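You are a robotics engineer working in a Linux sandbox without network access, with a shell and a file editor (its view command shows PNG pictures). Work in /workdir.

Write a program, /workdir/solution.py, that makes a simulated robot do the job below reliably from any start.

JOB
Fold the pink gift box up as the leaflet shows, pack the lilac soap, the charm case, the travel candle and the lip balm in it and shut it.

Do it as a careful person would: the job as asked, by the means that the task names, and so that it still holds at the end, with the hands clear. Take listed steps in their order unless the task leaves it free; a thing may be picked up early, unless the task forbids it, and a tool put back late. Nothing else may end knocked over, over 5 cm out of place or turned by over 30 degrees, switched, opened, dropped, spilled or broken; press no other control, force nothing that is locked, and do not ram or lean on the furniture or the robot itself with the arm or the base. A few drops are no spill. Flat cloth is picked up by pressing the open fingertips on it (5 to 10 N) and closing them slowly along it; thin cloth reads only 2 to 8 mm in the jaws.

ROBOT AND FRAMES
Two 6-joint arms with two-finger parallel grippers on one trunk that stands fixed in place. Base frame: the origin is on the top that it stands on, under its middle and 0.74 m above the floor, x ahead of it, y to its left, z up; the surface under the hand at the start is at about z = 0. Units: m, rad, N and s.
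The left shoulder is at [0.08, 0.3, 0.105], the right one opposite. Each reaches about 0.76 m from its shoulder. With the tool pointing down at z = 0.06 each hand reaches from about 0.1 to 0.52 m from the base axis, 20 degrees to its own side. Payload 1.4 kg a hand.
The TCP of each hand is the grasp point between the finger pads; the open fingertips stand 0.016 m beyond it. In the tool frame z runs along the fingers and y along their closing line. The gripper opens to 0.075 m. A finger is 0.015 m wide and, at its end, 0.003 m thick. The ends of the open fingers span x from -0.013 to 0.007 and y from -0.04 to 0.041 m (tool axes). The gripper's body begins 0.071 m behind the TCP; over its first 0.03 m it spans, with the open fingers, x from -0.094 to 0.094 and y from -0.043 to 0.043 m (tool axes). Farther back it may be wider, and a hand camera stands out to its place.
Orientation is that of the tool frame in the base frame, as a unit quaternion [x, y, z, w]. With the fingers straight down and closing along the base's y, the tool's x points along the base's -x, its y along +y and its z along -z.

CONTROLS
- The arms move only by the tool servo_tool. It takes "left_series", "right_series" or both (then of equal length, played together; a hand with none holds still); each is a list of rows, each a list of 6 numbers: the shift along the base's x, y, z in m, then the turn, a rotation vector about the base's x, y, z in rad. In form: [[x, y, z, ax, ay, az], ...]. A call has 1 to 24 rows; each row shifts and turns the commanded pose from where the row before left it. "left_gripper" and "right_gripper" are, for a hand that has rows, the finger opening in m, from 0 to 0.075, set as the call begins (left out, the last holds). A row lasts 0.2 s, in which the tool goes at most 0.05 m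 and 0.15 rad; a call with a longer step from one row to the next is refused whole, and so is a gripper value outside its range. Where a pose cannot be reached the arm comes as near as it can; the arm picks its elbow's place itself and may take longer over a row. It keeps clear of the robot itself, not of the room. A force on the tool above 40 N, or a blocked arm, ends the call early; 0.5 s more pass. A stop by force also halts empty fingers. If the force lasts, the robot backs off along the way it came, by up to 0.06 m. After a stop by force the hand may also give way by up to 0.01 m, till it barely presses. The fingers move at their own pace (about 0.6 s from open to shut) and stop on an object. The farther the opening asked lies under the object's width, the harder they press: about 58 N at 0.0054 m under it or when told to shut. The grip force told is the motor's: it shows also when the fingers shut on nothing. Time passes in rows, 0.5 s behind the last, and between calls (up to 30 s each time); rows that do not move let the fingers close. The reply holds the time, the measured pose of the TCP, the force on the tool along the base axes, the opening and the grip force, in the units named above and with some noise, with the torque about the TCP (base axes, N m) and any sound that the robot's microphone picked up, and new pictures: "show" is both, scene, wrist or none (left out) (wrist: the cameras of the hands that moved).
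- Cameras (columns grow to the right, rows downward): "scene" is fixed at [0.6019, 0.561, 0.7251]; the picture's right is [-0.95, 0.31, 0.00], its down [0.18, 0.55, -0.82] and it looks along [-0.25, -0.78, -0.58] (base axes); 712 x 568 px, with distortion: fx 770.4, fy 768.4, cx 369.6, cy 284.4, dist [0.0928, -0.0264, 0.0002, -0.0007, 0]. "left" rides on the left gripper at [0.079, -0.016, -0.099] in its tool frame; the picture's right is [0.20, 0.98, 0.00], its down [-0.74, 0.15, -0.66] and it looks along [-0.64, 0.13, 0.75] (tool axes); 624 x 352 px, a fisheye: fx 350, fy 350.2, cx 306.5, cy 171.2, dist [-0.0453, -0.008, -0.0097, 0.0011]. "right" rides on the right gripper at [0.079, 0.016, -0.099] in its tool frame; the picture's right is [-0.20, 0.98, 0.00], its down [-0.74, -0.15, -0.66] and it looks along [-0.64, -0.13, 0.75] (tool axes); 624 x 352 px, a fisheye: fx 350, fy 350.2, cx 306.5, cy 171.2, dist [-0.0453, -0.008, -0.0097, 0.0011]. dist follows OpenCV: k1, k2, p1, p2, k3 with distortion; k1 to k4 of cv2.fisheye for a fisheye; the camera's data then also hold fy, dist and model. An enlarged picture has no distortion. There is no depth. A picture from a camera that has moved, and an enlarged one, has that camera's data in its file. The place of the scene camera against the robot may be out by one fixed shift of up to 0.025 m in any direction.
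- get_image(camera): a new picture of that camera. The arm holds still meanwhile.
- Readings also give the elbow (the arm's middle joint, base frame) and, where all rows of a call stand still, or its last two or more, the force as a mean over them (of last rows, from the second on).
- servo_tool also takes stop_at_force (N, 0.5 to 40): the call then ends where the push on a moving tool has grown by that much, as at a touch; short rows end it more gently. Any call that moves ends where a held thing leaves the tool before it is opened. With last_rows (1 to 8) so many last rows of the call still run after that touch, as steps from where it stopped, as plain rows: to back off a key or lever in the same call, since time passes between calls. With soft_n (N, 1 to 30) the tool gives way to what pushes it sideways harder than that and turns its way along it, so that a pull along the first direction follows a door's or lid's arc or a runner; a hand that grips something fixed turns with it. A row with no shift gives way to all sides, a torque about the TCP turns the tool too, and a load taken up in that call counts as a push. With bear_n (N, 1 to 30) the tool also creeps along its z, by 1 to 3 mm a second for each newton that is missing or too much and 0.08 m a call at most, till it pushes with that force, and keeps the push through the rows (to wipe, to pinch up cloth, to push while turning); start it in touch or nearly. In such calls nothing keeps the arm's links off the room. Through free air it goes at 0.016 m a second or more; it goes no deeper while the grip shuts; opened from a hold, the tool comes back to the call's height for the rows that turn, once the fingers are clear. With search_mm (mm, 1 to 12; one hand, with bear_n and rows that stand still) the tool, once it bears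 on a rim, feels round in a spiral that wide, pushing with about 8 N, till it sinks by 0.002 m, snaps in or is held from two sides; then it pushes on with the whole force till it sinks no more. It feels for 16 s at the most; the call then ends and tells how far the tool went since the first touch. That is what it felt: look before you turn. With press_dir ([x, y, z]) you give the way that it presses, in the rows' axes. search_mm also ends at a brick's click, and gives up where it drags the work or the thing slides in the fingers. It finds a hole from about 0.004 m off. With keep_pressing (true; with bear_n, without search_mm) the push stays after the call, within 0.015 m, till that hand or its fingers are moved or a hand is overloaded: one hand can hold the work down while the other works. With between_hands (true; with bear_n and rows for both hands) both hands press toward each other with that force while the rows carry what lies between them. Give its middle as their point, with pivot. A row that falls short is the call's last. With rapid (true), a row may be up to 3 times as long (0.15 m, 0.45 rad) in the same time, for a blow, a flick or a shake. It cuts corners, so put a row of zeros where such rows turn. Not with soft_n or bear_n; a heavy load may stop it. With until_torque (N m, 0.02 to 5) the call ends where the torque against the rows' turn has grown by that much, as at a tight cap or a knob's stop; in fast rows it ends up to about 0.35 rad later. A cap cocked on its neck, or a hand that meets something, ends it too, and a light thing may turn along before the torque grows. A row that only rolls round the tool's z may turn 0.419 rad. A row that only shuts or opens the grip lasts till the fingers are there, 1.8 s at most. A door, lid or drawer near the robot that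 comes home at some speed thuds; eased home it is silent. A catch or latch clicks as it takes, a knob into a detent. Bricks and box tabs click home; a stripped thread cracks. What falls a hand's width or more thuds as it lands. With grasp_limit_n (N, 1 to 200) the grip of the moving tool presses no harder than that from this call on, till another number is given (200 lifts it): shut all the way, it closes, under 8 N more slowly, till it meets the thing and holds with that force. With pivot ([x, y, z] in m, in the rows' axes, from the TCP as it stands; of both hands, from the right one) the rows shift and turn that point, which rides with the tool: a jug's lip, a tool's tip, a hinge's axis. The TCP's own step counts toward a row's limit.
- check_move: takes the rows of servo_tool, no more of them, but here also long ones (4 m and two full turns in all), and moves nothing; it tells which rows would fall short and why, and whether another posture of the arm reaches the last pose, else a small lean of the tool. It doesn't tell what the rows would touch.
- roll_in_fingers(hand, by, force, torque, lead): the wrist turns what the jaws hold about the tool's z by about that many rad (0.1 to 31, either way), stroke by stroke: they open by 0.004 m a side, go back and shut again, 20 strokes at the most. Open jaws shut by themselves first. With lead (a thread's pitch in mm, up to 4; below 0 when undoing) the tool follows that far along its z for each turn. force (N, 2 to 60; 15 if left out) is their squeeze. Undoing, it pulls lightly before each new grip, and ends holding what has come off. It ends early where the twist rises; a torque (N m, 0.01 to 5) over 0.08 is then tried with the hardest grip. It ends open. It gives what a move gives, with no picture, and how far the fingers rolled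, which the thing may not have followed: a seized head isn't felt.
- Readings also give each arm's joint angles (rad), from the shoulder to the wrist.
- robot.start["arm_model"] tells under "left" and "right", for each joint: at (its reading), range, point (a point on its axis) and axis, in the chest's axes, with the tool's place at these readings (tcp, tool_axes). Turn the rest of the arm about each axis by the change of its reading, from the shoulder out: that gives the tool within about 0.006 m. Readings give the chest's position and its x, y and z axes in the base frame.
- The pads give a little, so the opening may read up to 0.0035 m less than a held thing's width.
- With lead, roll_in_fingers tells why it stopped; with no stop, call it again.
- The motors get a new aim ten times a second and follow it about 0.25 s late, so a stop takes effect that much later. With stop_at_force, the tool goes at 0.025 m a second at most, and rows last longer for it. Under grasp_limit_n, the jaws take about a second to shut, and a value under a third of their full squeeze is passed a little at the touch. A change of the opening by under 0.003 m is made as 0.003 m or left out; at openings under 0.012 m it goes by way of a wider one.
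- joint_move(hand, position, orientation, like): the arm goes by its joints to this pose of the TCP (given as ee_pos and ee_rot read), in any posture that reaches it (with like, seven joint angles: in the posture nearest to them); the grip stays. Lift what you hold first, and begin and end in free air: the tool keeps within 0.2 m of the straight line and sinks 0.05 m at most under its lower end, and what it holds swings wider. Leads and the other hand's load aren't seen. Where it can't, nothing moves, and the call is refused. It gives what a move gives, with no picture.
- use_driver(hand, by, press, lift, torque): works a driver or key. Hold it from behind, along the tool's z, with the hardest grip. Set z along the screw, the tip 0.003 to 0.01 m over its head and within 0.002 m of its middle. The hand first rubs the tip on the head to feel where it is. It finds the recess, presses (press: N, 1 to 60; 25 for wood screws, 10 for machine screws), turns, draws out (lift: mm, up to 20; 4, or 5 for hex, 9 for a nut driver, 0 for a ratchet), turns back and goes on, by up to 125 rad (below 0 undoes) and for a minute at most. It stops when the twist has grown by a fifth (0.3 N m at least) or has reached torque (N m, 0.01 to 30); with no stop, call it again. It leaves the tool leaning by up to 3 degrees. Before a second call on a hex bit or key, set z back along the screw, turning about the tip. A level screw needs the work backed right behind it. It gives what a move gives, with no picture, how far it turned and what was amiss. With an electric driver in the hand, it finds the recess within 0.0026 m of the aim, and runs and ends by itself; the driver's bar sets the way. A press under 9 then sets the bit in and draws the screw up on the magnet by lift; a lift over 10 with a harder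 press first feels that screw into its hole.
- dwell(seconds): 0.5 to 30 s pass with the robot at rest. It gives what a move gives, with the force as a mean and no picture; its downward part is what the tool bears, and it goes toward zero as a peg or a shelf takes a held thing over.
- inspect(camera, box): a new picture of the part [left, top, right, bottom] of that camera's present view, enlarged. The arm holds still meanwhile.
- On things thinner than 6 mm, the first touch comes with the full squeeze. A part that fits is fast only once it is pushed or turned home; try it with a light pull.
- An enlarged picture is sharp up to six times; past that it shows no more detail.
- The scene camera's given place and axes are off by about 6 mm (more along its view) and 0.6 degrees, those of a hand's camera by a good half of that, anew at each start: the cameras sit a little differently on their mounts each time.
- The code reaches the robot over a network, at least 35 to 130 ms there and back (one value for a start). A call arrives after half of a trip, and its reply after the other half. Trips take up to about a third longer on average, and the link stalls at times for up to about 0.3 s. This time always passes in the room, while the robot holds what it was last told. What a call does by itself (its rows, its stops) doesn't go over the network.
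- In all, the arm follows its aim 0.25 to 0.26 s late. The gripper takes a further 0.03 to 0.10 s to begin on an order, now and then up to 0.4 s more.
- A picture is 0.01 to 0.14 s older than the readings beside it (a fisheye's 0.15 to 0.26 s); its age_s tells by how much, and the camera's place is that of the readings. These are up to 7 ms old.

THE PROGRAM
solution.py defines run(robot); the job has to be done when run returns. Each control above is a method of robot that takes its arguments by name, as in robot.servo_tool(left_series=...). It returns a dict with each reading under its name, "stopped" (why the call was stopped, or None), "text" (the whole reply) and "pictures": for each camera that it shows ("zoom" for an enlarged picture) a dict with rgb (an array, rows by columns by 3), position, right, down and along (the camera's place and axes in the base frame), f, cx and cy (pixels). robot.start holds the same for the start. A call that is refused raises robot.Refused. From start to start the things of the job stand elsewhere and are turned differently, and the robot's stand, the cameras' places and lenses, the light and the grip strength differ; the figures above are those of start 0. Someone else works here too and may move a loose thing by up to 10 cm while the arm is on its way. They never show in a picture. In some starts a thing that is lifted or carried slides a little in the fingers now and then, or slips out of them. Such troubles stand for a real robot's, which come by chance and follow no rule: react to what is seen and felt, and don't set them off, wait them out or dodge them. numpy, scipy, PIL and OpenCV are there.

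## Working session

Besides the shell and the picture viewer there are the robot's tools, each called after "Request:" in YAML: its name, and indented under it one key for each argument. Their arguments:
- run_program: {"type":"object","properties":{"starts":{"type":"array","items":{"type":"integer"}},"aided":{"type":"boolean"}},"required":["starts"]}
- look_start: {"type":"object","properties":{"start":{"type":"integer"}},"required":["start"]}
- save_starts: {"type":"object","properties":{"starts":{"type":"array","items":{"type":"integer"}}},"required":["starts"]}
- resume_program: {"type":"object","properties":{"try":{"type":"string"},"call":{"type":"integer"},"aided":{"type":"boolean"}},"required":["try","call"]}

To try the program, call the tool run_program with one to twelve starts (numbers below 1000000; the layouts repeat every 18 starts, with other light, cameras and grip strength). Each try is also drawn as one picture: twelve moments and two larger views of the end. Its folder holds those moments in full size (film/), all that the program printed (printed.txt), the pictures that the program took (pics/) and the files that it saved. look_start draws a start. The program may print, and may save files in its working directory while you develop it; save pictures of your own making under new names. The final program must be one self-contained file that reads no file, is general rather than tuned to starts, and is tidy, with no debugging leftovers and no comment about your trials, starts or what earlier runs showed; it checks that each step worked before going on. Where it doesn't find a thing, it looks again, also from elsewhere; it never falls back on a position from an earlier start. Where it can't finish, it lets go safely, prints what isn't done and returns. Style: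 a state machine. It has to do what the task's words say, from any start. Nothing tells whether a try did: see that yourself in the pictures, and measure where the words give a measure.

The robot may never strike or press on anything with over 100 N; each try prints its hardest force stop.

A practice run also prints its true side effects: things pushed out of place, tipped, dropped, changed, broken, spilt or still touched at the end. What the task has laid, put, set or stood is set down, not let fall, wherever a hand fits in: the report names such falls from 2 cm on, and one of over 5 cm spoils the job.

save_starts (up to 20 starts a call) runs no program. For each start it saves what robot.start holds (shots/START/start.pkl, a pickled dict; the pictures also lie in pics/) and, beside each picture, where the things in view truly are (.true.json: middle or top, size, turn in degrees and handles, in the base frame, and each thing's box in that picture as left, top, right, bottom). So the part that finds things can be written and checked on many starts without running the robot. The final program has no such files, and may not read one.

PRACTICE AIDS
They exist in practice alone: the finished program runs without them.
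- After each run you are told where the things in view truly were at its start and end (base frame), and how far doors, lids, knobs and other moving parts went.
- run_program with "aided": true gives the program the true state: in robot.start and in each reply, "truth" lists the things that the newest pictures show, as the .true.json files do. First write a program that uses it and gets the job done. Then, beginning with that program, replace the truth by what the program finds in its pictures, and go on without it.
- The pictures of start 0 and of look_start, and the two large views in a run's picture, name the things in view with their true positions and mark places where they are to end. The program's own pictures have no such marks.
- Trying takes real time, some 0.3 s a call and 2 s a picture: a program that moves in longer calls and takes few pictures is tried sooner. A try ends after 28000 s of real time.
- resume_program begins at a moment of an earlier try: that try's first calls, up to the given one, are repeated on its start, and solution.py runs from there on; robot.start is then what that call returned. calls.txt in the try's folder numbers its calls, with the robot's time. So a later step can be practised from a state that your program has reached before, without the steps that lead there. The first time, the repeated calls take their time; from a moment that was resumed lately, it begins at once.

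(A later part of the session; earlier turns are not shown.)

```bash
cd /workdir && wc -l src/*.py && cat src/h_job.py
```

```text
   166 src/a_geom.py
   148 src/b_box.py
   140 src/c_view.py
   150 src/d_track.py
   117 src/e_find.py
   160 src/f_arms.py
   235 src/ff_site.py
   203 src/g_bench.py
   211 src/gg_gifts.py
   635 src/h_job.py
   121 src/x_base.py
    52 src/y_truth.py
    71 src/z_dev.py
  2409 total
# ---------------------------------------------------------------- the job

FRONT, LID = ["front", "top", "inner"], ["back", "lid", "tuck"]
WINGS = ["wing+", "wing-"]
SIDE_GRIPS = [edge_grip(name, 0.033, s * X, 0, 15) for name in SIDES.values() for s in (1, -1)]
WALL_GRIPS = SIDE_GRIPS + [front_grip(Y), front_grip(-Y)]

# How far each ear is overbent. The ear of the side that no hand holds while the front is
# rolled is bent less, so that it springs against the front wall.
EARS = {"back ear+": 175, "front ear+": 135, "back ear-": 175, "front ear-": 175}

# The angles that the locked front wall holds.
LOCKED = {"top": 86, "inner": 94, "side+": 89.5, "side-": 89.5, "front ear+": 90, "front ear-": 90}

# The shapes in which the front and the lid can come to rest, from open to shut.
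FRONT_SHAPES = [
    {**dict(zip(FRONT, angles)), "side+": 69, "side-": 69, "front ear+": 68, "front ear-": 80}
    for angles in ((0, 0, 0), (42, 0, 0), (50, 20, 15), (50, 33, 35), (51, 40, 63))
] + [{**LOCKED, "front": 89.3}]
LID_SHAPES = [dict(zip(LID, angles)) for angles in (
    (17, 1, 44), (46, 3, 44), (46, 25, 44), (48, 40, 60), (88, 92, 86))]

# Each gift's place in the box: x, y and heading.
SLOTS = {"lilac soap": (-0.005, 0.05, 0), "charm case": (0.015, -0.052, 90),
         "travel candle": (-0.035, -0.01, 0), "lip balm": (0.019, -0.0035, 90)}

# Corners of the floor that the lid's flaps leave free, and of each gift's share of it.
FLOOR = (-0.066, -0.083), (0.046, 0.082)
ZONES = {"lilac soap": ((-0.06, 0.016), (0.046, 0.082)),
         "charm case": ((-0.016, -0.083), (0.046, -0.025)),
         "travel candle": ((-0.066, -0.045), (-0.005, 0.02)), "lip balm": FLOOR}

# Where to start again after trouble in a state, if not at that state itself.
RESTARTS = {"clear_table": "survey", "centre_blank": "survey", "fold_side": "lift_sides",
            "raise_front": "check_front", "roll_front": "check_front", "scoop_front": "check_front",
            "pinch_front": "check_front", "lock_front": "check_front",
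            "crease_wings": "fold_wing",
            "raise_lid": "check_lid", "tuck_in": "check_lid", "press_home": "check_lid"}

# What is in doubt at such a new start: the creases, and the shapes that the box may have.
DOUBTS = {"lift_sides": (SIDES.values(), []), "fold_ear": (EARS, []),
          "check_front": ([], FRONT_SHAPES), "fold_tuck": (LID, []),
          "fold_wing": (WINGS, []), "check_lid": ([], LID_SHAPES)}

# How often a state may be entered, where that is not twelve times.
PATIENCE = {"clear_table": 20, "overhang": 28, "pack": 28}


def springs_to(angle):
    """The angle at which a crease comes to rest after it has been bent so far."""
    return 0.533 * (angle - 9) + 2


class Job(Packer):
    """The states. Each looks whether its work is done, does one piece of it if not, and
    gives the name of the state that comes next."""

    def __init__(self, robot, site):
        super().__init__(robot, site)
        self.packed, self.flush = [], False
        self.state, self.failed, self.trouble, self.visits = "survey", None, None, Counter()

    def survey(self):
        for postures in self.site.rising:
            self.pose_arms(postures)
        views = [self.picture("scene")]
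        self.tracker.locate(views)
        self.tracker.observe(views, 0.03, 8)
        views += self.scan(HIGH_UP)
        self.gifts = {}
        self.note_gifts(views, GIFTS)
        self.spots = free_spots(views[1:])
        self.site.measure(views[1:])
        return "clear_table"

    def clear_table(self):
        self.seek(GIFTS)
        for name in GIFTS:
            if self.site.aside(self.gifts[name][:3, 3]) < 0:
                self.park(name, relay=True)
                return "clear_table"
        return "centre_blank"

    def park(self, name, relay=False):
        """Carries a gift out of the work area, or else relays it to the hand that can."""
        here = self.gifts[name][:3, 3]
        others = [place[:3, 3] for other, place in self.gifts.items() if other != name]
        spots = [spot for spot in (*self.spots, self.box.centre + CARD / 2 * Z)
                 if all(norm(spot - other) > self.site.spacing for other in others)]
        aside = [spot for spot in spots if self.site.aside(spot) > 0.02]
        aside.sort(key=lambda spot: self.site.berth(spot) + 0.1 * norm(spot - here))
        midway = [spot for spot in spots if relay and norm(spot - here) > 0.06]
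        midway.sort(key=lambda spot: norm(spot - self.site.middle))
        for spot in aside[:20] + midway[:1]:
            hand = self.site.hand_for(spot)
            targets = [place for place in turned(pose(spot), 45) if self.site.aside(spot) < 0
                       or self.easiest(hand, turned(place, GIFTS[name].period), self.site.stretch)[0] > 0.1]
            if targets and self.plan(name, targets, ANY_LEAN)[0] > 0.01:
                return self.carry(name, targets, ANY_LEAN)
        raise Trouble(f"there is no place to put the {name} aside")

    def centre_blank(self):
        middle = apply(self.box.place, -0.045 * X)
        if abs(middle - self.site.middle)[1] < 0.09:
            return "calibrate"
        hand, spot = self.site.hand_for(middle), middle + max(0.0, 0.24 - middle[0]) * X
        self.make_way(hand)
        self.drag({hand: spot}, pose((self.site.middle - spot) * (1, 1.1, 0)) @ self.box.place)
        self.look()
        return "centre_blank"

    def calibrate(self):
        """Learns the arms' errors from pictures of the blank in several postures."""
        self.look()
        for hand in HANDS:
            self.make_way(hand)
            for posture in self.site.calibration[hand]:
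                self.pose_arms({hand: posture})
                self.glance(hand)
        for view in self.views:
            self.tracker.correct(view)
        self.site.edge = table_end(self.views, self.site.pivot, self.site.outward)
        return "overhang"

    def flat_sides(self):
        return [name for name in SIDES.values() if self.box.angles[name] < 25]

    def overhang(self):
        """Slides the blank until ears of its flat sides stand out over the table's edge."""
        goal = self.site.overhang(self.flat_sides())[0]
        miss = difference(self.box.place, goal)
        if (abs(miss[:3] @ self.site.outward) + 0.12 * abs(miss[5]) < 0.024
                and abs(miss[:3] @ np.cross(Z, self.site.outward)) < 0.03):
            return "lift_sides"
        walls = [grip for grip in SIDE_GRIPS if grip[0] not in self.flat_sides()]
        if walls and abs(miss[5]) > rad(45):
            self.shift_box(centred(self.site.pivot, bearing(goal[:, 0])), walls, 0, 0)
            return "overhang"
        goal = self.site.slide_to(self.box, goal)
        swing = deg(difference(self.box.place, goal)[5])
        middle = apply(self.box.place, -0.04 * X)
        middle[0] += np.clip(0.22 - middle[0], 0, 0.05)
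        if len(self.site.hands) == 1:
            self.make_way(*self.site.hands)
            self.twirl(*self.site.hands, middle, goal)
        else:
            self.drag({hand: middle + 0.1 * s * about(Z, -swing / 2) @ Y
                       for hand, s in HANDS.items()}, goal)
        self.look()
        return "overhang"

    def lift_sides(self):
        """Bends the side walls by their ears, far enough to be gripped themselves."""
        if not self.flat_sides():
            return "fold_side"
        place, grips, home = self.site.overhang(self.flat_sides())
        if not near(self.box.place, place, 0.04, 12):
            return "overhang"
        names, home = [name for name, _ in grips.values()], self.box.placed(home)

        def bent(box, angle):
            return box.folded(dict.fromkeys(names, angle))

        if len(grips) == 1:
            self.make_way(*grips)
        self.slide_on(grips, bent(self.box, 25), sink=0.007)
        self.clamp(grips, bent(self.box, 25).raised(0.002))
        self.guide(bent(home, 45).raised(0.002), bent(home, 84), bent(home, springs_to(84)))
        for hand in grips:
            self.release(hand, 0.03)
        self.tracker.expect(self.box, names)
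        self.look()
        return "lift_sides"

    def next_flap(self, due):
        """Of these flaps, the one that the box has to turn least for.

        Gives it with its side of the box, the hand that folds it and the box's place for that.
        """
        def setting(name):
            return self.site.folding[PANELS[name].parent if name in EARS else name]

        name = min(due, key=lambda name: abs(difference(self.box.place, setting(name)[1])[5]))
        return name, np.sign(PANELS[name].hinge[1]), *setting(name)

    def fold_side(self):
        due = [name for name in SIDES.values() if self.box.angles[name] < 62]
        if not due:
            return "fold_ear"
        name, s, hand, station = self.next_flap(due)
        if self.shift_box(station, SIDE_GRIPS, 0.08, 30):
            return "fold_side"
        self.take(hand, edge_grip(name, 0.04, -X, 0, 15), 0.03)
        self.guide(self.box.placed(moved(station, 0.01, 0.03 * s, -8 * s)).folded({name: 138}))
        self.guide(self.box.placed(station).folded({name: 74}))
        self.release(hand)
        self.tracker.expect(self.box, [name])
        self.look()
        return "fold_side"

    def fold_ear(self):
        due = [name for name, most in EARS.items() if self.box.angles[name] < springs_to(most) - 22]
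        if not due:
            return "raise_front"
        name, s, hand, middle = self.next_flap(due)
        station, home = moved(middle, 0, 0, 8 * s), moved(middle, -0.01)
        if self.shift_box(station, SIDE_GRIPS, 0.06, 24):
            return "fold_ear"
        panel = PANELS[name]
        grip = name, fingertip(panel.hinge + 0.038 * panel.outward,
                               tool_axes(-panel.hinge * Y, -panel.outward))
        self.take(hand, grip, shape=self.reachable(
            hand, grip, self.box, np.arange(self.box.angles[name], 90, 5), 0.15))
        bent = self.reachable(hand, grip, self.box.placed(station), range(EARS[name], 100, -5), 0)
        rest = springs_to(bent.angles[name] - 12)
        self.guide(bent)
        self.guide(bent.placed(home).folded({name: rest + 10}))
        self.release(hand)
        self.tracker.expect(self.box.folded({name: rest}), [name])
        self.look()
        return "fold_ear"

    def raise_front(self):
        """The right hand tips the box by a side wall, so that the left can grip the front."""
        wall, edge = edge_grip("side-", 0.033, -X, 0.04, 28), edge_grip("inner", 0.03, Y, 0.025, 20)
        creased = sum(self.box.angles[name] for name in FRONT) > 35
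        station = self.site.rolling if creased else self.site.raising
        if self.shift_box(station, SIDE_GRIPS):
            return "raise_front"
        self.take("right", wall)
        flat = self.box.placed(station).folded({"side-": 80})
        if creased:
            self.hold_down(flat)
            return "roll_front" if self.box.angles["inner"] < 25 else "scoop_front"
        tipped = flat.placed(flat.place @ motion(vec(0, 0, 0, rad(-24), 0, 0), 0.11 * Y))
        self.guide(flat.raised(0.004), tipped.folded({"side-": 75}))
        self.slide_on({"left": edge}, flat.folded({"front": 30}), run_in=0.05)
        self.guide(flat)
        self.clamp({"left": edge}, flat.folded({"front": 30}))
        self.guide(flat.folded({"front": 80, "side-": 76}), right=("base", -10), left=("front", 3))
        self.guide(flat.folded({"front": 80, "side-": 94}), flat.folded({"front": 92, "side-": 94}),
                   right=("base", -12), left=("front", 3.5))
        self.guide(self.box.folded({"front": 50}), right=("base", -14))
        self.release("left")
        self.tracker.expect(self.box.folded({"front": 42}), ["front"])
        self.glance("left")
        if station is not self.site.rolling:
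            self.make_way("right")
            self.hold_down(self.box.folded({"side-": 94}))
        return "roll_front"

    def hold_down(self, box):
        """The right hand takes the box to where its front is rolled, and bears down on it."""
        box = box.placed(self.site.rolling)
        self.guide(box.raised(0.003), box)
        self.guide(box.folded({"side-": 94}), right=("base", -14))

    def straddle(self, point, tilt, offset, force):
        """Joint aims for one left fingertip at a point, the jaws open across the front wall."""
        tool = fingertip(point, about(Y, tilt) @ tool_axes(-Z, Y, 20), offset)
        return self.arms.solve("left", self.box.place @ tool, self.box.place[:3, :3] @ force)

    def roll_front(self):
        """While the right hand holds the box, the left rolls the inner wall over the ears."""
        rolled, opening = max(10, self.box.angles["top"] + self.box.angles["inner"]), 0.052

        def push(front, roll, force, gap=0.0):
            top = min(68, max(roll / 2, roll - 12))
            frame = Box(lying(0, 0, 0), {"front": front, "top": top, "inner": roll - top}).frames["inner"]
            return self.straddle(
                apply(frame, vec(0.144, 0.045, -CARD / 2 - gap)),
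                np.interp(roll + front, (50, 100, 140, 215), (12, 25, 25, 4)), -opening / 2 - 0.002,
                force * frame[:3, 2] - min(force, np.interp(roll, (40, 85, 125), (0, 1.2, 5.5))) * X)

        def roll(angles, force):
            self.arms.play({"left": [push(90, max(angle, rolled), force) for angle in angles]},
                           pace=0.012)

        self.arms.play({"left": self.arms.route("left", push(self.box.angles["front"], rolled, 0, 0.03),
                                                self.clearance())}, {"left": opening}, rest=1)
        self.glance("left")
        start = self.box.angles["front"]
        if start + rolled < 38:
            raise Trouble("the front wall is not up")
        self.arms.play({"left": [push(start + share * (90 - start), rolled, 2.5 * share)
                                 for share in np.linspace(0, 1, 5)]}, pace=0.02)
        roll((25, 40, 55), 5)
        roll((70, 88), 7)
        # Easing off lets an ear that the wall has dragged along slide back under the wall's top.
        for angles, force in (((78,), 2), ((95,), 7), ((85,), 2), ((105, 125), 7)) * 3:
            roll(angles, force)
        return "pinch_front"

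    def scoop_front(self):
        """Takes up a front that was rolled and has sprung open: one finger lifts it from behind."""
        def push(front, tilt, opening, force, gap=0.0):
            frame = Box(lying(0, 0, 0), {"front": front}).frames["front"]
            return self.straddle(apply(frame, vec(0.097, 0.045, -CARD / 2)) + gap * X, tilt,
                                 opening / 2, force * frame[:3, 2])
< truncated lines 315-350 >
...      torque * self.box.place[:3, 0])]}, may_slip=True)

    def lock_front(self):
        """While the left hand pinches the wall, the right presses on it until the tabs click."""
        spot = fingertip(vec(0.0545, -0.072, 0.045), tool_axes(vec(0.25, 0.25, -1), about(Z, 160) @ X))
        if "right" in self.grips:
            self.release("right", 0.024)
            self.rise("right", height=0.025)
        self.arms.travel({"right": pose(0.018 * Z) @ self.box.place @ spot}, {"right": 0}, 0.045, 1)
        self.tracker.expect(self.box.folded({**LOCKED, "front": 90, "top": 68, "inner": 112}))
        self.glance("right")
        tool, way = self.box.place @ spot, 0.12 * self.box.place[:3, 0] - Z
        self.arms.settle({"right": pose(0.012 * Z) @ tool})

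        def press(force):
            self.arms.play({"right": [self.arms.solve("right", tool, force * way)]},
                           pace=0.012, rest=1, may_slip=True)
            if (self.arms.tool("right") - tool)[2, 3] < -0.018:
                raise Trouble("the finger is not on the wall")

        # Should the finger skid off the wall, the left hand keeps its hold for the next press.
        with suppress(Trouble):
            for force in (3, 12, 20, 25):
                press(force)
            # The pads hold the inner wall back, so they let go of it while it is being pressed.
            self.arms.play({"left": [self.arms.joints("left")]}, {"left": 0.0135}, rest=4,
                           may_slip=True)
            self.arms.grip({"left": 0.02 if self.arms.clicks else 0})
            press(29)
            press(0)
        self.rise("right", height=0.06)
        if not self.arms.clicks and self.visits["lock_front"] % 4:
            self.arms.play({"left": [self.arms.aim["left"]]}, {"left": 0}, may_slip=True, squeeze=3)
            return "lock_front"
        self.release("left", 0.03 if self.arms.clicks else 0.05)
        self.tracker.expect(self.box.folded(LOCKED), shapes=[] if self.arms.clicks else FRONT_SHAPES)
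        self.look()
        return "check_front"

    def check_front(self):
        if self.box.angles["front"] < 78 or not self.arms.clicks:
            self.arms.clicks = 0
            return "raise_front"
        self.tracker.locked = FRONT_SHAPES[-1]
        return "fold_tuck"

    def fold_tuck(self):
        """One hand tips the box by its front, so that the other can grip the lid's flap."""
        if self.box.angles["tuck"] > 30 and self.box.angles["back"] > 9:
            return "fold_wing"
        if self.shift_box(self.site.tipping, WALL_GRIPS):
            return "fold_tuck"
        (holder, wall), (hand, edge) = self.site.tuck_grips.items()
        flat = self.box.placed(self.site.tipping)
        self.take(holder, wall)
        self.guide(flat.raised(0.003),
                   flat.placed(flat.place @ motion(vec(0, 0, 0, 0, rad(6), 0), 0.068 * X)))
        self.slide_on({hand: edge}, self.box.folded({"tuck": 20}))
        self.guide(flat)
        self.clamp({hand: edge}, flat.folded({"tuck": 25, "back": 4}))
        flat = flat.placed(self.site.tucking)
        lifted = self.reachable(hand, edge, flat.folded({"lid": 8, "back": 64}), range(30, -10, -5), 0)
        self.guide(flat.folded({"tuck": 95, "back": 1}), lifted)
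        self.guide(flat.folded({"tuck": 48, "lid": 2, "back": 22}))
        self.release(hand)
        self.release(holder)
        self.tracker.expect(flat.folded({"tuck": 44, "lid": 1, "back": 17}), ["back", "tuck"])
        self.look()
        return "fold_tuck"

    def fold_wing(self):
        due = [name for name in WINGS if self.box.angles[name] < 50]
        if not due:
            return "crease_wings"
        name, s, hand, station = self.next_flap(due)
        if self.shift_box(station, WALL_GRIPS, 0.03, 10):
            return "fold_wing"
        grips = {hand: edge_grip(name, 0.028, X, -0.015, 20)}
        shape = self.box.folded({name: max(20, self.box.angles[name])})
        self.make_way(hand)
        self.slide_on(grips, shape, sink=0.006)
        self.clamp(grips, shape)
        self.guide(shape.placed(moved(station, -0.02, 0, 12 * s)).folded({name: 135}))
        self.guide(shape.placed(station).folded({name: 75}))
        self.release(hand)
        self.tracker.expect(self.box.folded({name: 67}), [name])
        self.look()
        return "fold_wing"

    def crease_wings(self):
        """Both hands iron the wings flat on the lid, so that they spring back to upright."""
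        if min(self.box.angles[name] for name in WINGS) > 82:
            return "pack"
        if self.shift_box(self.site.ironing, WALL_GRIPS, 0.04, 12):
            return "crease_wings"
        opening, flat = 0.036, self.box.folded({"back": 0, "lid": 0})

        def finger(hand, box, inward, height):
            spot = vec(-0.181, -HANDS[hand] * (0.087 - inward), height)
            axes = box.place[:3, :3] @ about(X, 22 * HANDS[hand]) @ tool_axes(-Z, X, 10)
            return fingertip(apply(box.frames["lid"], spot), axes, HANDS[hand] * opening / 2)

        self.arms.travel({hand: finger(hand, self.box, -0.032, 0.06) for hand in HANDS},
                         dict.fromkeys(HANDS, opening), self.clearance())
        for *where, squeeze, load in ((self.box, -0.028, 0.021, 0, 0), (self.box, -0.003, 0.021, 1.8, 0),
                                      (flat, 0, 0.021, 2, 0), (flat, 0.01, 0.017, 4.5, 2),
                                      (flat, 0.025, 0, 4, 7)):
            self.arms.play({hand: [self.arms.solve(hand, finger(hand, *where),
                                                   squeeze * s * flat.place[:3, 1] - load * Z)]
                            for hand, s in HANDS.items()}, pace=0.015)
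        self.rise(*HANDS, height=0.07)
        self.tracker.expect(self.box.folded(dict.fromkeys(WINGS, 89)), WINGS)
        self.look()
        return "crease_wings"

    def pack(self):
        if self.shift_box(self.site.packing, WALL_GRIPS, 0.035, 10):
            return "pack"
        self.gifts = {name: place for name, place in self.gifts.items() if not self.by_box(place)}
        self.note_gifts(self.views, GIFTS, in_box=True)
        self.seek(GIFTS)
        if all(self.lies_in(name, FLOOR) for name in GIFTS):
            self.packed = list(GIFTS)
            return "raise_lid"
        self.packed = [name for name in GIFTS if self.lies_in(name, ZONES[name])]
        due = [name for name in GIFTS if name not in self.packed]
        targets = turned(self.box.place @ lying(*SLOTS[due[0]]), 180)
        if self.plan(due[0], targets, BOX_LEAN)[0] < 0.02:
            self.park(due[0])
        else:
            self.carry(due[0], targets, BOX_LEAN)
        self.tracker.expect(self.box)
        self.look()
        return "pack"

    def lies_in(self, name, zone):
        outline = apply(invert(self.box.place) @ self.gifts[name], GIFTS[name].rings[1])[:, :2]
        excess = max((zone[0] - outline).max(), (outline - zone[1]).max())
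        return excess < (0.003 if name in self.packed else 0)

    def poke(self, hand, point, pitch, force=ORIGIN, opening=0.0):
        """Joint aims for the lower fingertip at a point, the hand coming from its end of the box."""
        along = vec(-HANDS[hand] * np.cos(rad(pitch)), 0, -np.sin(rad(pitch)))
        axes = about(Z, self.site.slants[hand]) @ tool_axes(along, Y, 12)
        tool = fingertip(point, axes, HANDS[hand] * opening / 2)
        return self.arms.solve(hand, self.box.place @ tool, self.box.place[:3, :3] @ force)

    def raise_lid(self):
        """The right fingertip swings back wall and lid up; the left hand steadies the box."""
        def push(back, lid, pitch, radius):
            frame = Box(np.eye(4), {"back": back, "lid": lid}).frames["lid"]
            return self.poke("right", apply(frame, vec(-0.109 - radius, 0, -CARD)), pitch,
                             0.14 / max(radius, 0.04) * frame[:3, 2])

        def lead(*points):
            self.arms.play({"left": [self.poke("left", vec(x, 0, z), pitch)
                                     for x, z, pitch in points]}, {"left": 0}, rest=1)

        if self.shift_box(self.site.closing, WALL_GRIPS):
            return "raise_lid"
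        self.take("left", front_grip(Y), 0.022)
        self.guide(self.box.placed(self.site.closing))
        self.pose_arms({"right": self.site.lookout("right", self.box)})
        self.glance("right")
        under = [self.poke("right", vec(x, 0, 0.012), 25) for x in (-0.28, -0.24, -0.2)]
        self.arms.play({"right": self.arms.route("right", under[0], self.clearance())},
                       {"right": 0}, 0.048)
        lid = self.box.angles["lid"]
        if lid < 15:
            self.arms.play({"right": under + [push(back, 5, 18, 0.085)
                                              for back in (20, 35, 50, 65, 80, 90)]}, pace=0.025)
            self.arms.play({"right": [push(70, 0, 18, 0.085)]})
            swing = [push(90, *step) for step in (
                (5, 18, 0.09), (20, 25, 0.09), (35, 35, 0.085), (50, 45, 0.08))]
        else:
            # A creased lid gives way before the back wall does, so the push begins low down.
            swing = under + [push(*step) for step in (
                (45, lid, 18, 0.024), (60, lid + 5, 18, 0.022), (75, lid + 10, 25, 0.022),
                (88, 50, 35, 0.022), (88, 52, 42, 0.055))]
        self.release("left", 0.022)
        self.arms.play({"left": [self.poke("left", vec(0.1, 0, 0.07), 65)]})
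        lead((0.1, 0.04, 40), (0.068, 0.028, 35))
        self.arms.play({"right": swing + [push(90, 60, 50, 0.075)]}, pace=0.02)
        lead((0.115, 0.05, 40), (0.115, 0.13, 55))
        self.tracker.expect(self.box.folded({"back": 91, "lid": 54}))
        self.glance("left")
        return "tuck_in"

    def tuck_in(self):
        """One left finger folds the flap in behind the front, and the other then shuts the lid.

        The right hand backs the box meanwhile.
        """
        opening = 0.04

        def push(lid, tuck, pitch, force, gap=0.0):
            frame = Box(np.eye(4), {"back": 88, "lid": lid, "tuck": tuck}).frames["tuck"]
            return self.poke("left", apply(frame, vec(-0.2533, 0, -CARD / 2 - gap)), pitch,
                             force * (frame[:3, 2] - 0.2 * Z), opening)

        def steady(force):
            return self.poke("right", vec(-0.07, 0, 0.032), 25, force * X)

        lid = self.box.angles["back"] + self.box.angles["lid"] - 88
        if not (self.box_seen and 42 < lid < 70):
            raise Trouble("the lid is not over the box")
        self.arms.play({"left": [push(lid, 45, 55, 0, 0.025), push(lid + 5, 60, 55, 1.5)]},
                       {"left": opening}, 0.02)
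        self.arms.play({"right": [self.poke("right", vec(x, 0, z), pitch) for x, z, pitch in (
            (-0.05, 0.09, 40), (-0.1, 0.09, 30), (-0.1, 0.032, 25))] + [steady(1)]}, pace=0.025)
        steps = [(push(*step), step[-1]) for step in (
            (66, 80, 45, 4), (68, 104, 40, 5.7), (74, 104, 40, 5.7), (81, 102, 45, 5))]
        steps += [(self.poke("left", vec(x, 0, z), pitch, vec(-force, 0, -load), opening), force)
                  for x, z, pitch, force, load in (
                      (0.05, 0.05, 65, 4.5, 2), (0.054, 0.05, 80, 3, 2.5), (0.066, 0.052, 88, 0, 2),
                      (0.078, 0.05, 90, 0, 2.5), (0.078, 0.043, 90, 0, 4))]
        for aim, force in steps:
            self.arms.play({"left": [aim], "right": [steady(max(1, force))]}, pace=0.012,
                           may_slip=True)
        self.rise("left")
        self.release("right", 0)
        self.tracker.expect(self.box.folded(LID_SHAPES[-1]), shapes=LID_SHAPES)
        self.look()
        return "check_lid"

    def press_home(self):
        """Two fingertips press the lid flush with the front wall, and feel that it gets there."""
        spot = fingertip(vec(0.0575, 0, 0.0445), tool_axes(vec(0.08, 0, -1), about(Z, -12) @ X))
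        tool = self.box.place @ spot
        self.arms.travel({"left": pose(0.025 * Z) @ tool}, {"left": 0.02}, self.clearance())
        self.arms.settle({"left": pose(0.025 * Z) @ tool})
        self.arms.play({"left": [self.arms.solve("left", tool, -force * Z) for force in (0, 18)]},
                       pace=0.012, rest=3)
        self.flush = (self.arms.tool("left") - tool)[2, 3] < 0.008
        self.rise("left")
        self.tracker.expect(self.box, shapes=LID_SHAPES)
        self.look()
        return "check_lid"

    def check_lid(self):
        if self.box.angles["back"] + self.box.angles["lid"] < 155:
            self.flush = False
            return "raise_lid"
        return "done" if self.flush else "press_home"

    def let_go(self):
        """Sets down what is carried, frees the hands and lifts them clear."""
        if self.load:
            _, hand, lean, source = self.load
            if self.arms.width(hand) > 0.015:
                if not near(self.arms.tool(hand), grasp(source, lean), 0.02, 10):
                    self.ferry(source)
                self.arms.lower(hand, grasp(source, lean))
                self.unload()
            self.load = None
        for hand in list(self.grips):
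            self.release(hand, 0.03)
        self.rise(*HANDS, height=0.06)

    def recover(self):
        """Lets go, finds the box anew and goes back to the start of the step that failed."""
        state = RESTARTS.get(self.failed, self.failed)
        self.misses, self.attempt = self.misses + self.attempt, []
        self.let_go()
        if state != "survey":
            box = Box(lying(*self.box.centre[:2], self.box.heading), self.rested)
            self.tracker.expect(box, *DOUBTS.get(state, ()))
            self.look()
        return state

    def step(self):
        try:
            return getattr(self, self.state)()
        except (Trouble, self.robot.Refused) as trouble:
            self.trouble = trouble
            if self.state != "recover":
                self.failed = self.state
            return "recover"

    def give_up(self):
        state = self.failed if self.state == "recover" else self.state
        missing = ", ".join(name for name in GIFTS if name not in self.packed) or "none"
        print(f"Not done: the box is not shut. Stopped at '{state.replace('_', ' ')}' "
              f"({self.trouble or 'no progress'}). Gifts not packed: {missing}.")
        for _ in range(3):
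            try:
                return self.let_go()
            except (Trouble, self.robot.Refused):
                continue

    def work(self):
        while self.state != "done":
            self.visits[self.state] += 1
            if self.visits[self.state] > PATIENCE.get(self.state, 12):
                return self.give_up()
            self.state = self.step()


def run(robot):
    side = open_side(View("scene", robot.start["pictures"]["scene"]))
    Job(Mirror(robot) if side == "left" else robot, Corner() if side else Site()).work()
```

```bash
cd /workdir && cat src/ff_site.py && cat src/z_dev.py && cat mkdev && cat ed.py
```

```text
# ---------------------------------------------------------------- where the work is done
# Postures are those of the left arm, unless they are listed by hand.

UPRIGHT = vec(0, -0.35, 1.55, 1.45, 0, 0)
HIGH_UP = vec(0, -0.35, 1.55, 1.45, -0.7, -1.57)
LOOKOUT = vec(-0.2, -0.03, 1.85, 1.15, -1.03, -1.7)
STAND_BY = vec(-0.05, 0.1, 1.65, 1.2, 0, 0)
FOLDED = vec(0, -0.52, 1.8, 1.47, 0, 0)
CALIBRATION = np.array([(-0.45, 0.4, 1.55, 1.2, -0.5, -1.2), (0.2, 0.1, 2.25, 1.3, -1.25, -1.65),
                        (0.15, -0.2, 2.4, 1.1, -1.2, -0.45), (-1, -0.05, 1.95, 1.2, 0.05, 1.8),
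                        (-0.9, 0.2, 1.7, 1.2, 0.35, 0.6)])
SIDES = {"left": "side+", "right": "side-"}


def mirrored(hand, posture, swing=0.0):
    """A posture for either arm, swung outward about the shoulder."""
    return (posture + vec(swing, 0, 0, 0, 0, 0)) * vec(HANDS[hand], 1, 1, 1, *[HANDS[hand]] * 2)


def edge_grip(name, radius, camera_side, offset, lean):
    """A grip across a flap's free edge: the flap, and the tool's pose on the flat blank."""
    panel = PANELS[name]
    return name, pose(panel.hinge + radius * panel.outward + offset * camera_side,
                      tool_axes(-panel.outward, camera_side, lean))


def front_grip(camera_side):
    """A grip from above on the locked front wall."""
    return "base", fingertip(vec(0.0634, 0, 0.016), tool_axes(-Z, camera_side, 15))


def centred(point, heading):
    """The place at which the blank's middle lies at a point."""
    return moved(lying(*point[:2], heading), 0.04)


class Site:
    """The robot faces the table's edge squarely, and both hands work between the arms."""

    # The hands that can go anywhere, and the way to the table's free edge.
    hands, outward = list(HANDS), X
    # Where the blank is looked at, and where it is turned.
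    middle, pivot = vec(0.26, 0, 0), vec(0.25, 0, 0)
    # The box's places for the steps, and how far from them the holding hand may take it over.
    raising = rolling = lying(0.265, 0, 66)
    tipping = tucking = lying(0.27, 0.08, 108)
    ironing, packing, closing = lying(0.15, 0, 180), lying(0.27, 0.085, 95), lying(0.28, 0.09, 95)
    leeway = 0.15, 72
    # How far apart gifts are put aside, and how far a hand may have to lean to get them back.
    spacing, stretch = 0.1, 26
    # The hand that folds each flap, and the box's place for that.
    folding = {"side+": ("left", lying(0.29, 0, 0)), "side-": ("right", lying(0.29, 0, 0)),
               "wing+": ("right", ironing), "wing-": ("left", ironing)}
    # Hand and grip for the front wall and for the lid's flap, while that is folded.
    tuck_grips = {"left": front_grip(Y), "right": edge_grip("tuck", 0.027, Y, 0, 25)}
    # How far each hand is turned aside while the lid is shut.
    slants = {"left": 0, "right": 0}

    rising = [{hand: mirrored(hand, posture) for hand in HANDS} for posture in (UPRIGHT, HIGH_UP)]
    stand_by = {hand: mirrored(hand, STAND_BY) for hand in HANDS}
    calibration = {hand: mirrored(hand, CALIBRATION) for hand in HANDS}
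    # The swings of a scan, each with how far aside the table has to go on for it.
    swings = (0, 0), (0.65, 0.33), (1.3, 0.5), (1.85, 0.7)

    def __init__(self):
        self.edge, self.fences = None, [(vec(0.87, 0, 0.5), 0.035)]

    def measure(self, views):
        """Notes the table's free edge, and fences off what lies beyond its two ends."""
        self.edge = table_end(views, self.pivot, self.outward)
        low, high = CELLS[0, bare_table(views).sum(0) > 25, 1][[0, -1]]
        self.fences[1:] = (Y, -low), (-Y, high)

    def lookout(self, hand, box):
        return mirrored(hand, LOOKOUT)

    def in_the_way(self, hand, tool):
        return HANDS[hand] * tool[1, 3] < 0.04

    def hand_for(self, point):
        return min(self.hands, key=lambda hand: norm(point - shoulder(hand)))

    def aside(self, point):
        """How far a point is outside the work area."""
        return abs(point[1]) - 0.45

    def berth(self, point):
        """How far a point is from the best places for putting a gift aside."""
        return norm((point[0] - 0.22, abs(point[1]) - 0.55))

    def overhang(self, sides):
        """For flat sides: where the blank is gripped, by which grips, and where it goes then."""
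        grips = {hand: edge_grip(name, 0.033, -X, -0.088, 22)
                 for hand, name in SIDES.items() if name in sides}
        return lying(self.edge - 0.022, 0, 0), grips, lying(0.3, 0, 0)

    def slide_to(self, box, place):
        """How far toward a place the blank is slid in one go."""
        swing = np.clip(deg(difference(box.place, place)[5]), -60, 60)
        return centred(self.pivot, box.heading + swing) if abs(swing) > 35 else place

    def way(self, box, place):
        """The stages by which the box goes to a place."""
        return box.stages(box.placed(place))


class Corner(Site):
    """The robot stands aslant in a corner, and the leaflet hems its left arm in.

    The right hand does all that one hand can do. For the rest it brings the box toward the
    left hand, which reaches through between the mast and the leaflet.
    """

    hands, outward = ["right"], about(Z, 225) @ X
    middle, pivot = vec(0.31, -0.3, 0), vec(0.33, -0.39, 0)
    raising, rolling = lying(0.21, -0.174, 89), lying(0.2, -0.128, 59)
    tipping, tucking = lying(0.355, -0.372, 303), lying(0.335, -0.252, 319)
    ironing = lying(0.154, -0.071, 142)
    packing = closing = lying(0.243, -0.08, 120)
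    leeway = 0.035, 12
    spacing, stretch = 0.074, 40
    tuck_grips = {"right": front_grip(-Y), "left": edge_grip("tuck", 0.027, Y, 0, 25)}
    slants = {"left": 0, "right": -26}
    folding = {"side+": ("right", lying(0.377, -0.436, 28)), "side-": ("right", lying(0.335, -0.535, -85)),
               "wing+": ("right", lying(0.34, -0.465, 90)), "wing-": ("right", lying(0.27, -0.453, 212))}

    rising = [{"left": mirrored("left", FOLDED, swing), "right": mirrored("right", posture)}
              for swing, posture in ((0, UPRIGHT), (-1.1, HIGH_UP))]
    stand_by = {"left": rising[-1]["left"], "right": mirrored("right", STAND_BY, 1)}
    calibration = {
        "left": np.array([(-1.3, -0.4, 1.6, 1.05, -0.3, -1.55), (-1.05, 0.15, 2.2, -0.3, -0.65, -1.7),
                          (-1.65, 0.45, 1.5, 1, 1, 0.85), (-1.5, 0.6, 1.35, 1.1, 0.95, 1.7),
                          (-1.05, 0.5, 1.2, 1.1, 0, 1.6)]),
        "right": np.array([(-0.45, -0.25, 2.1, 0.95, 0, -1.65), (1.15, -0.05, 2.2, 1.25, -1.15, -1.35),
                           (0.85, -0.25, 1.85, 1.25, -0.25, 1.75), (-0.1, 0.45, 1.4, 1.25, 0.45, 1.65),
                           (-1.35, -0.25, 2.4, 1.2, 1, 1.3)])}
    swings = (0, 0), (-0.65, 0), (0.5, 0), (0.9, 0), *Site.swings[2:]

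    def __init__(self):
        super().__init__()
        self.depth, self.fences = None, []

    def measure(self, views):
        """Notes the table's free edge, and fences off the leaflet, which leans back."""
        self.edge = table_end(views, self.pivot, self.outward)
        self.depth = table_end(views, vec(0.23, -0.23, 0), -self.outward)
        self.fences[:] = [(0.89 * self.outward + 0.45 * Z, 0.89 * self.depth)]
        if self.depth < 0.19:
            raise Trouble("the leaflet leaves too little room")

    def lookout(self, hand, box):
        offset = box.corners().mean(0) - shoulder(hand)
        if hand == "right":
            return vec(rad(min(bearing(offset), 47)) - 0.85, -0.52, 1.98, 1.28, 0.8, 1.58)
        return vec(-1, 0.2, 1.3, 1.06, -0.6, -1.3) if norm(offset) < 0.73 else self.stand_by[hand]

    def in_the_way(self, hand, tool):
        return hand == "right"

    def aside(self, point):
        return norm((point - shoulder("right"))[:2]) - 0.535

    def berth(self, point):
        return norm(point - vec(0.6, -0.3, 0))

    def overhang(self, sides):
        name, s = ("side-", -1) if "side-" in sides else ("side+", 1)
        middle = (self.edge - 0.078) * self.outward + 0.62 * np.cross(Z, self.outward)
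        place = lying(*middle[:2], 172 - 97 * s) @ pose(0.02 * X)
        grips = {"right": edge_grip(name, 0.033, s * X, -0.088, 5)}
        return place, grips, pose(-0.06 * self.outward) @ place

    def slide_to(self, box, place):
        """Under one hand the blank turns only as it slides, and by less than the hand does.

        So it may have to go to and fro.
        """
        miss, radius = difference(box.place, place), 0.23
        start, end = apply(box.place, -0.04 * X), apply(place, -0.04 * X)
        if norm(miss[:3]) + 0.03 < radius * abs(miss[5]):
            end = max((self.middle, 2 * self.pivot - self.middle), key=lambda end: norm(end - start))
        most = (norm(end - start) + 0.03) / radius
        return centred(end, box.heading + deg(np.clip(1.7 * miss[5], -most, most)))

    def way(self, box, place):
        boxes = [box, *map(self.confined, box.stages(box.placed(place))[2:-3:3]), box.placed(place)]
        return [stage for start, end in zip(boxes, boxes[1:]) for stage in start.stages(end)]

    def confined(self, box):
        """The box, slid clear of the arm's foot, of the gifts put aside and of the leaflet."""
        corners = box.corners()
        away = unit((corners.mean(0) - shoulder("right")) * (1, 1, 0))
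        reach = (corners - shoulder("right")) @ away
        shift = min(max(0.0, 0.06 - reach.min()), 0.5 - reach.max()) * away
        shift += max(0.0, 0.035 - self.depth - ((corners + shift) @ self.outward).min()) * self.outward
        return box.placed(pose(shift) @ box.place)


class Mirror:
    """The robot as a mirror shows it, so that a corner on either side is worked the same way."""

    FLIP = vec(1, -1, 1)

    def __init__(self, robot):
        self.robot, self.Refused = robot, robot.Refused

    @staticmethod
    def swap(name):
        hand, mark, rest = name.partition("_")
        return OTHER.get(hand, hand) + mark + rest

    def reflect(self, reply):
        reply = {self.swap(name): value for name, value in reply.items()}
        for hand in HANDS:
            reply[hand + "_ee_pos"] = self.FLIP * reply[hand + "_ee_pos"]
            reply[hand + "_ee_rot"] = vec(*-self.FLIP, 1) * reply[hand + "_ee_rot"]
        return reply

    def dwell(self, seconds):
        return self.reflect(self.robot.dwell(seconds=seconds))

    def servo_tool(self, **orders):
        for name in {"left_series", "right_series"} & set(orders):
            orders[name] = (np.r_[self.FLIP, -self.FLIP] * orders[name]).tolist()
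        return self.reflect(self.robot.servo_tool(
            **{self.swap(name): value for name, value in orders.items()}))

    def get_image(self, camera):
        picture = dict(self.robot.get_image(camera=self.swap(camera))["pictures"][self.swap(camera)])
        picture.update({name: self.FLIP * picture[name] for name in ("position", "down", "along")},
                       right=-self.FLIP * picture["right"], rgb=np.asarray(picture["rgb"])[:, ::-1])
        picture["cx"] = picture["rgb"].shape[1] - 1 - picture["cx"]
        return {"pictures": {camera: picture}}


import zlib,builtins,pickle,base64,traceback,time
_f=open('out.txt','w')
def say(*a): builtins.print(*a,file=_f,flush=True)
class Spy:
    def __init__(s,r): s.r=r; s.start=r.start; s.Refused=r.Refused; s.n=0; s.log=[]; s.true=None; s.T={}; s.clock=0; s.see(r.start); s.npic=0
    def see(s,r):
        if r.get('truth'):
            s.true=truebox(r['truth'],s.true); s.T.update({t['name']:t for t in r['truth']})
        s.clock=r.get('clock',s.clock)
    def __getattr__(s,name):
        def call(**k):
            r=getattr(s.r,name)(**k); s.n+=1; s.see(r); s.npic+=name in('get_image','inspect')
            s.log.append((s.n,name,k,{'where':[(f.name,f.lineno) for f in traceback.extract_stack() if f.filename==run.__code__.co_filename][:-1],**{a:b for a,b in r.items() if a!='pictures'}}))
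            if name in('servo_tool','dwell'):
                for l in r['text'].split('\n'):
                    if not any(w in l[:22] for w in ('clock','ee_pos','ee_rot','wrist_force','moment','grip_width','grasp_force','joint angles','elbow:','chest','joints allow','mean force','stops so far','stopped in')): say('  >>',s.n,l[-120:])
            return r
        return call
def plain(b): return b and (b.place,b.angles)
def gap(b,t):
    d=difference(t.place,b.place); return '%+.0f %+.0f %+.1f'%(d[0]*1e3,d[1]*1e3,deg(d[5]))+''.join(' %s %.0f/%.0f'%(SHORT[n],b.angles[n],t.angles[n]) for n in CREASES if abs(b.angles[n]-t.angles[n])>9)
class Dev(Job):
    def __init__(s,robot,site):
        super().__init__(robot,site); s.looks=[]; s.snaps=[]; s.scene=None; s.pics={}; t=s.tracker; observe=t.observe
        def watched(views,span,swing):
            s.looks.append(dict(n=s.robot.n,pics=[v.number for v in views],span=span,swing=swing,loose=set(t.loose),guess=plain(t.box),true=plain(s.robot.true),errors=t.errors.copy(),spread=t.spread.copy(),state=s.state))
            q=observe(views,span,swing); s.looks[-1].update(q=q,found=plain(t.box))
            if s.robot.true: say('  . look',s.robot.n,''.join(v.name[0] for v in views),'q%.2f'%q,gap(t.box,s.robot.true))
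            return q
        t.observe=watched
    def picture(s,c):
        v=super().picture(c); v.number=s.robot.npic-1; s.pics[v.number]=dict(n=s.robot.n,cam=c,joints=v.joints,balance=v.balance,camera=v.camera,T={n:t for n,t in s.robot.T.items() if n in GIFTS}); return v
    def note(s,tag=''):
        r=s.arms.reply
        say('  ',s.robot.n,tag,boxstr(s.robot.true),'| w %.1f %.1f'%(r['left_grip_width']*1e3,r['right_grip_width']*1e3),'F',*[np.round(r[h+'_wrist_force']).astype(int).tolist() for h in HANDS])
    def zoom(s,half=0.16,P=(0,0,0.02)):
        s.scene=s.scene or s.picture('scene'); P=apply((s.robot.true or s.box).place,vec(*P)); c=s.scene.project(P); w=half*s.scene.lens['f']/norm(P-s.scene.eye)
        b=[int(x) for x in (max(0,c[0]-w),max(0,c[1]-w*.8),min(712,c[0]+w),min(568,c[1]+w*.8))]
        if b[2]-b[0]>30 and b[3]-b[1]>30: s.robot.inspect(camera='scene',box=b)
    def gifterr(s,n):
        t=s.robot.T.get(n); return n[:5]+(' none' if n not in s.gifts else ' ?' if not t else ' %s'%np.round((s.gifts[n][:2,3]-t['centre'][:2])*1e3).astype(int).tolist())
    def note_gifts(s,views,names,in_box=False):
        super().note_gifts(views,names,in_box); say('  . gifts',*map(s.gifterr,names))
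    def carry(s,name,*a):
        super().carry(name,*a); say('  . put',s.gifterr(name),s.gifts[name][:2,3].round(2),s.robot.true and name in s.robot.T and ((apply(invert(s.robot.true.place),vec(*s.robot.T[name]['centre']))[:2]-SLOTS[name][:2])*1e3).round())
    def pick(s,view,name,lean,source):
        super().pick(view,name,lean,source); say('  . pick',view.name[0],lean,'level %.0f'%(s.load[3][2,3]*1e3))
    def snap(s):
        t=s.tracker
        s.snaps.append((s.robot.n,pickle.dumps({**{k:v for k,v in s.__dict__.items() if k not in('robot','tracker','arms','looks','snaps','scene','pics','trouble','views','site')},'aim':dict(s.arms.aim),'clicks':s.arms.clicks,'locked':t.locked,'squeeze':dict(s.arms.squeeze),'fences':list(s.site.fences),'edge':s.site.edge,'depth':getattr(s.site,'depth',0),'errors':t.errors,'spread':t.spread,'box':plain(s.box),'true':plain(s.robot.true),'T':s.robot.T})))
    def step(s):
        s.snap()
        if s.state==LAST or s.robot.clock>float(OPT.get('until',1e9)): raise KeyboardInterrupt
        say('==',s.state,s.robot.n,'t%.0f'%s.robot.clock,boxstr(s.robot.true)); return super().step()
    def recover(s):
        say('!! TROUBLE',s.trouble,[f.name for f in traceback.extract_tb(s.trouble.__traceback__)][1:]); s.note(); s.zoom()
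        s.troubles=getattr(s,'troubles',0)+1
        if s.troubles>int(OPT.get('troubles',4)): raise KeyboardInterrupt
        return super().recover()
def run(robot):
    side=open_side(View("scene",robot.start["pictures"]["scene"])); spy=Spy(DevMirror(robot) if side=='left' else robot); j=Dev(spy,Corner() if side else Site()); globals()['JOB']=j
    if SNAP:
        _,n,b=min(SNAP,key=lambda x:abs(x[0]+0.6-spy.clock)); spy.n+=n; spy.log=[(spy.n,*spy.log[0][1:])]; say('resumed',n,spy.clock)
        d=pickle.loads(zlib.decompress(base64.b64decode(b))); d.pop('bounds',0); j.site.fences[:]=d.pop('fences',j.site.fences); j.site.edge=d.pop('edge'); j.site.depth=d.pop('depth',0); j.arms.aim=d.pop('aim'); j.arms.clicks=d.pop('clicks'); j.tracker.locked=d.pop('locked',{**LOCKED,'front':89.3} if j.arms.clicks else {}); j.arms.squeeze=d.pop('squeeze',dict.fromkeys(HANDS,0)); j.tracker.errors=d.pop('errors'); j.tracker.spread=d.pop('spread'); j.tracker.box=Box(*d.pop('box')); t=d.pop('true'); spy.true=t and Box(*t); spy.T=d.pop('T'); j.__dict__.update(d)
        j.state=FIRST or j.state; j.troubles=0
    try: j.work()
    except KeyboardInterrupt: pass
    except Exception: say('!! CRASH',traceback.format_exc(-4)[-900:])
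    j.snap(); say('== END',j.state,spy.n,'t%.0f'%spy.clock,boxstr(spy.true))
    try: j.zoom()
    finally: pickle.dump(dict(log=spy.log,looks=j.looks,snaps=j.snaps,pics=j.pics,side=side),open('log.pkl','wb'))
#!/usr/bin/env python3
"""mkdev [last=STATE] [from=RUN:STATE[:k],...] [first=STATE] [extra=file]"""
import sys,glob,pickle,base64,py_compile,zlib
o=dict(a.split('=') for a in sys.argv[1:]); snaps=[]
for spec in filter(None,o.get('from','').split(',')):
    r,st,*k=spec.split(':')
    for d in sorted(glob.glob(f'/workdir/runs/{r}' + ('' if '_start' in r else '*'))):
        L=pickle.load(open(d+'/log.pkl','rb')); c=[(n,b) for n,b in L['snaps'] if pickle.loads(b)['state']==st]; i=int(k[0]) if k else 0
        if len(c)<=i or not c: continue
        n,b=c[i]; e=[e[3] for e in L['log'] if e[0]<=n and 'clock' in e[3]][-1]
        snaps.append((e['clock'],n,base64.b64encode(zlib.compress(b)).decode())); print('resume',d.split('/')[-1],'call',n,'clock',e['clock'])
s=''.join(open(f).read() for f in sorted(glob.glob('/workdir/src/[a-h]*_*.py'))+['/workdir/src/y_truth.py'])
s+=f"FIRST={o.get('first')!r}; LAST={o.get('last')!r}; SNAP={snaps!r}; OPT={o!r}\n"+open('/workdir/src/z_dev.py').read()
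if 'extra' in o: s+=open(o['extra']).read()
open('/workdir/solution.py','w').write(s); py_compile.compile('/workdir/solution.py',doraise=True)
def edit(f,*pairs):
    p='/workdir/src/'+f; s=open(p).read()
    for a,b in zip(pairs[::2],pairs[1::2]):
        if isinstance(a,tuple): i=s.index(a[0]); j=s.index(a[1],i) if a[1] else len(s); s=s[:i]+b+s[j:]
        else: assert s.count(a)==1,(f,a,s.count(a)); s=s.replace(a,b)
    open(p,'w').write(s)
```

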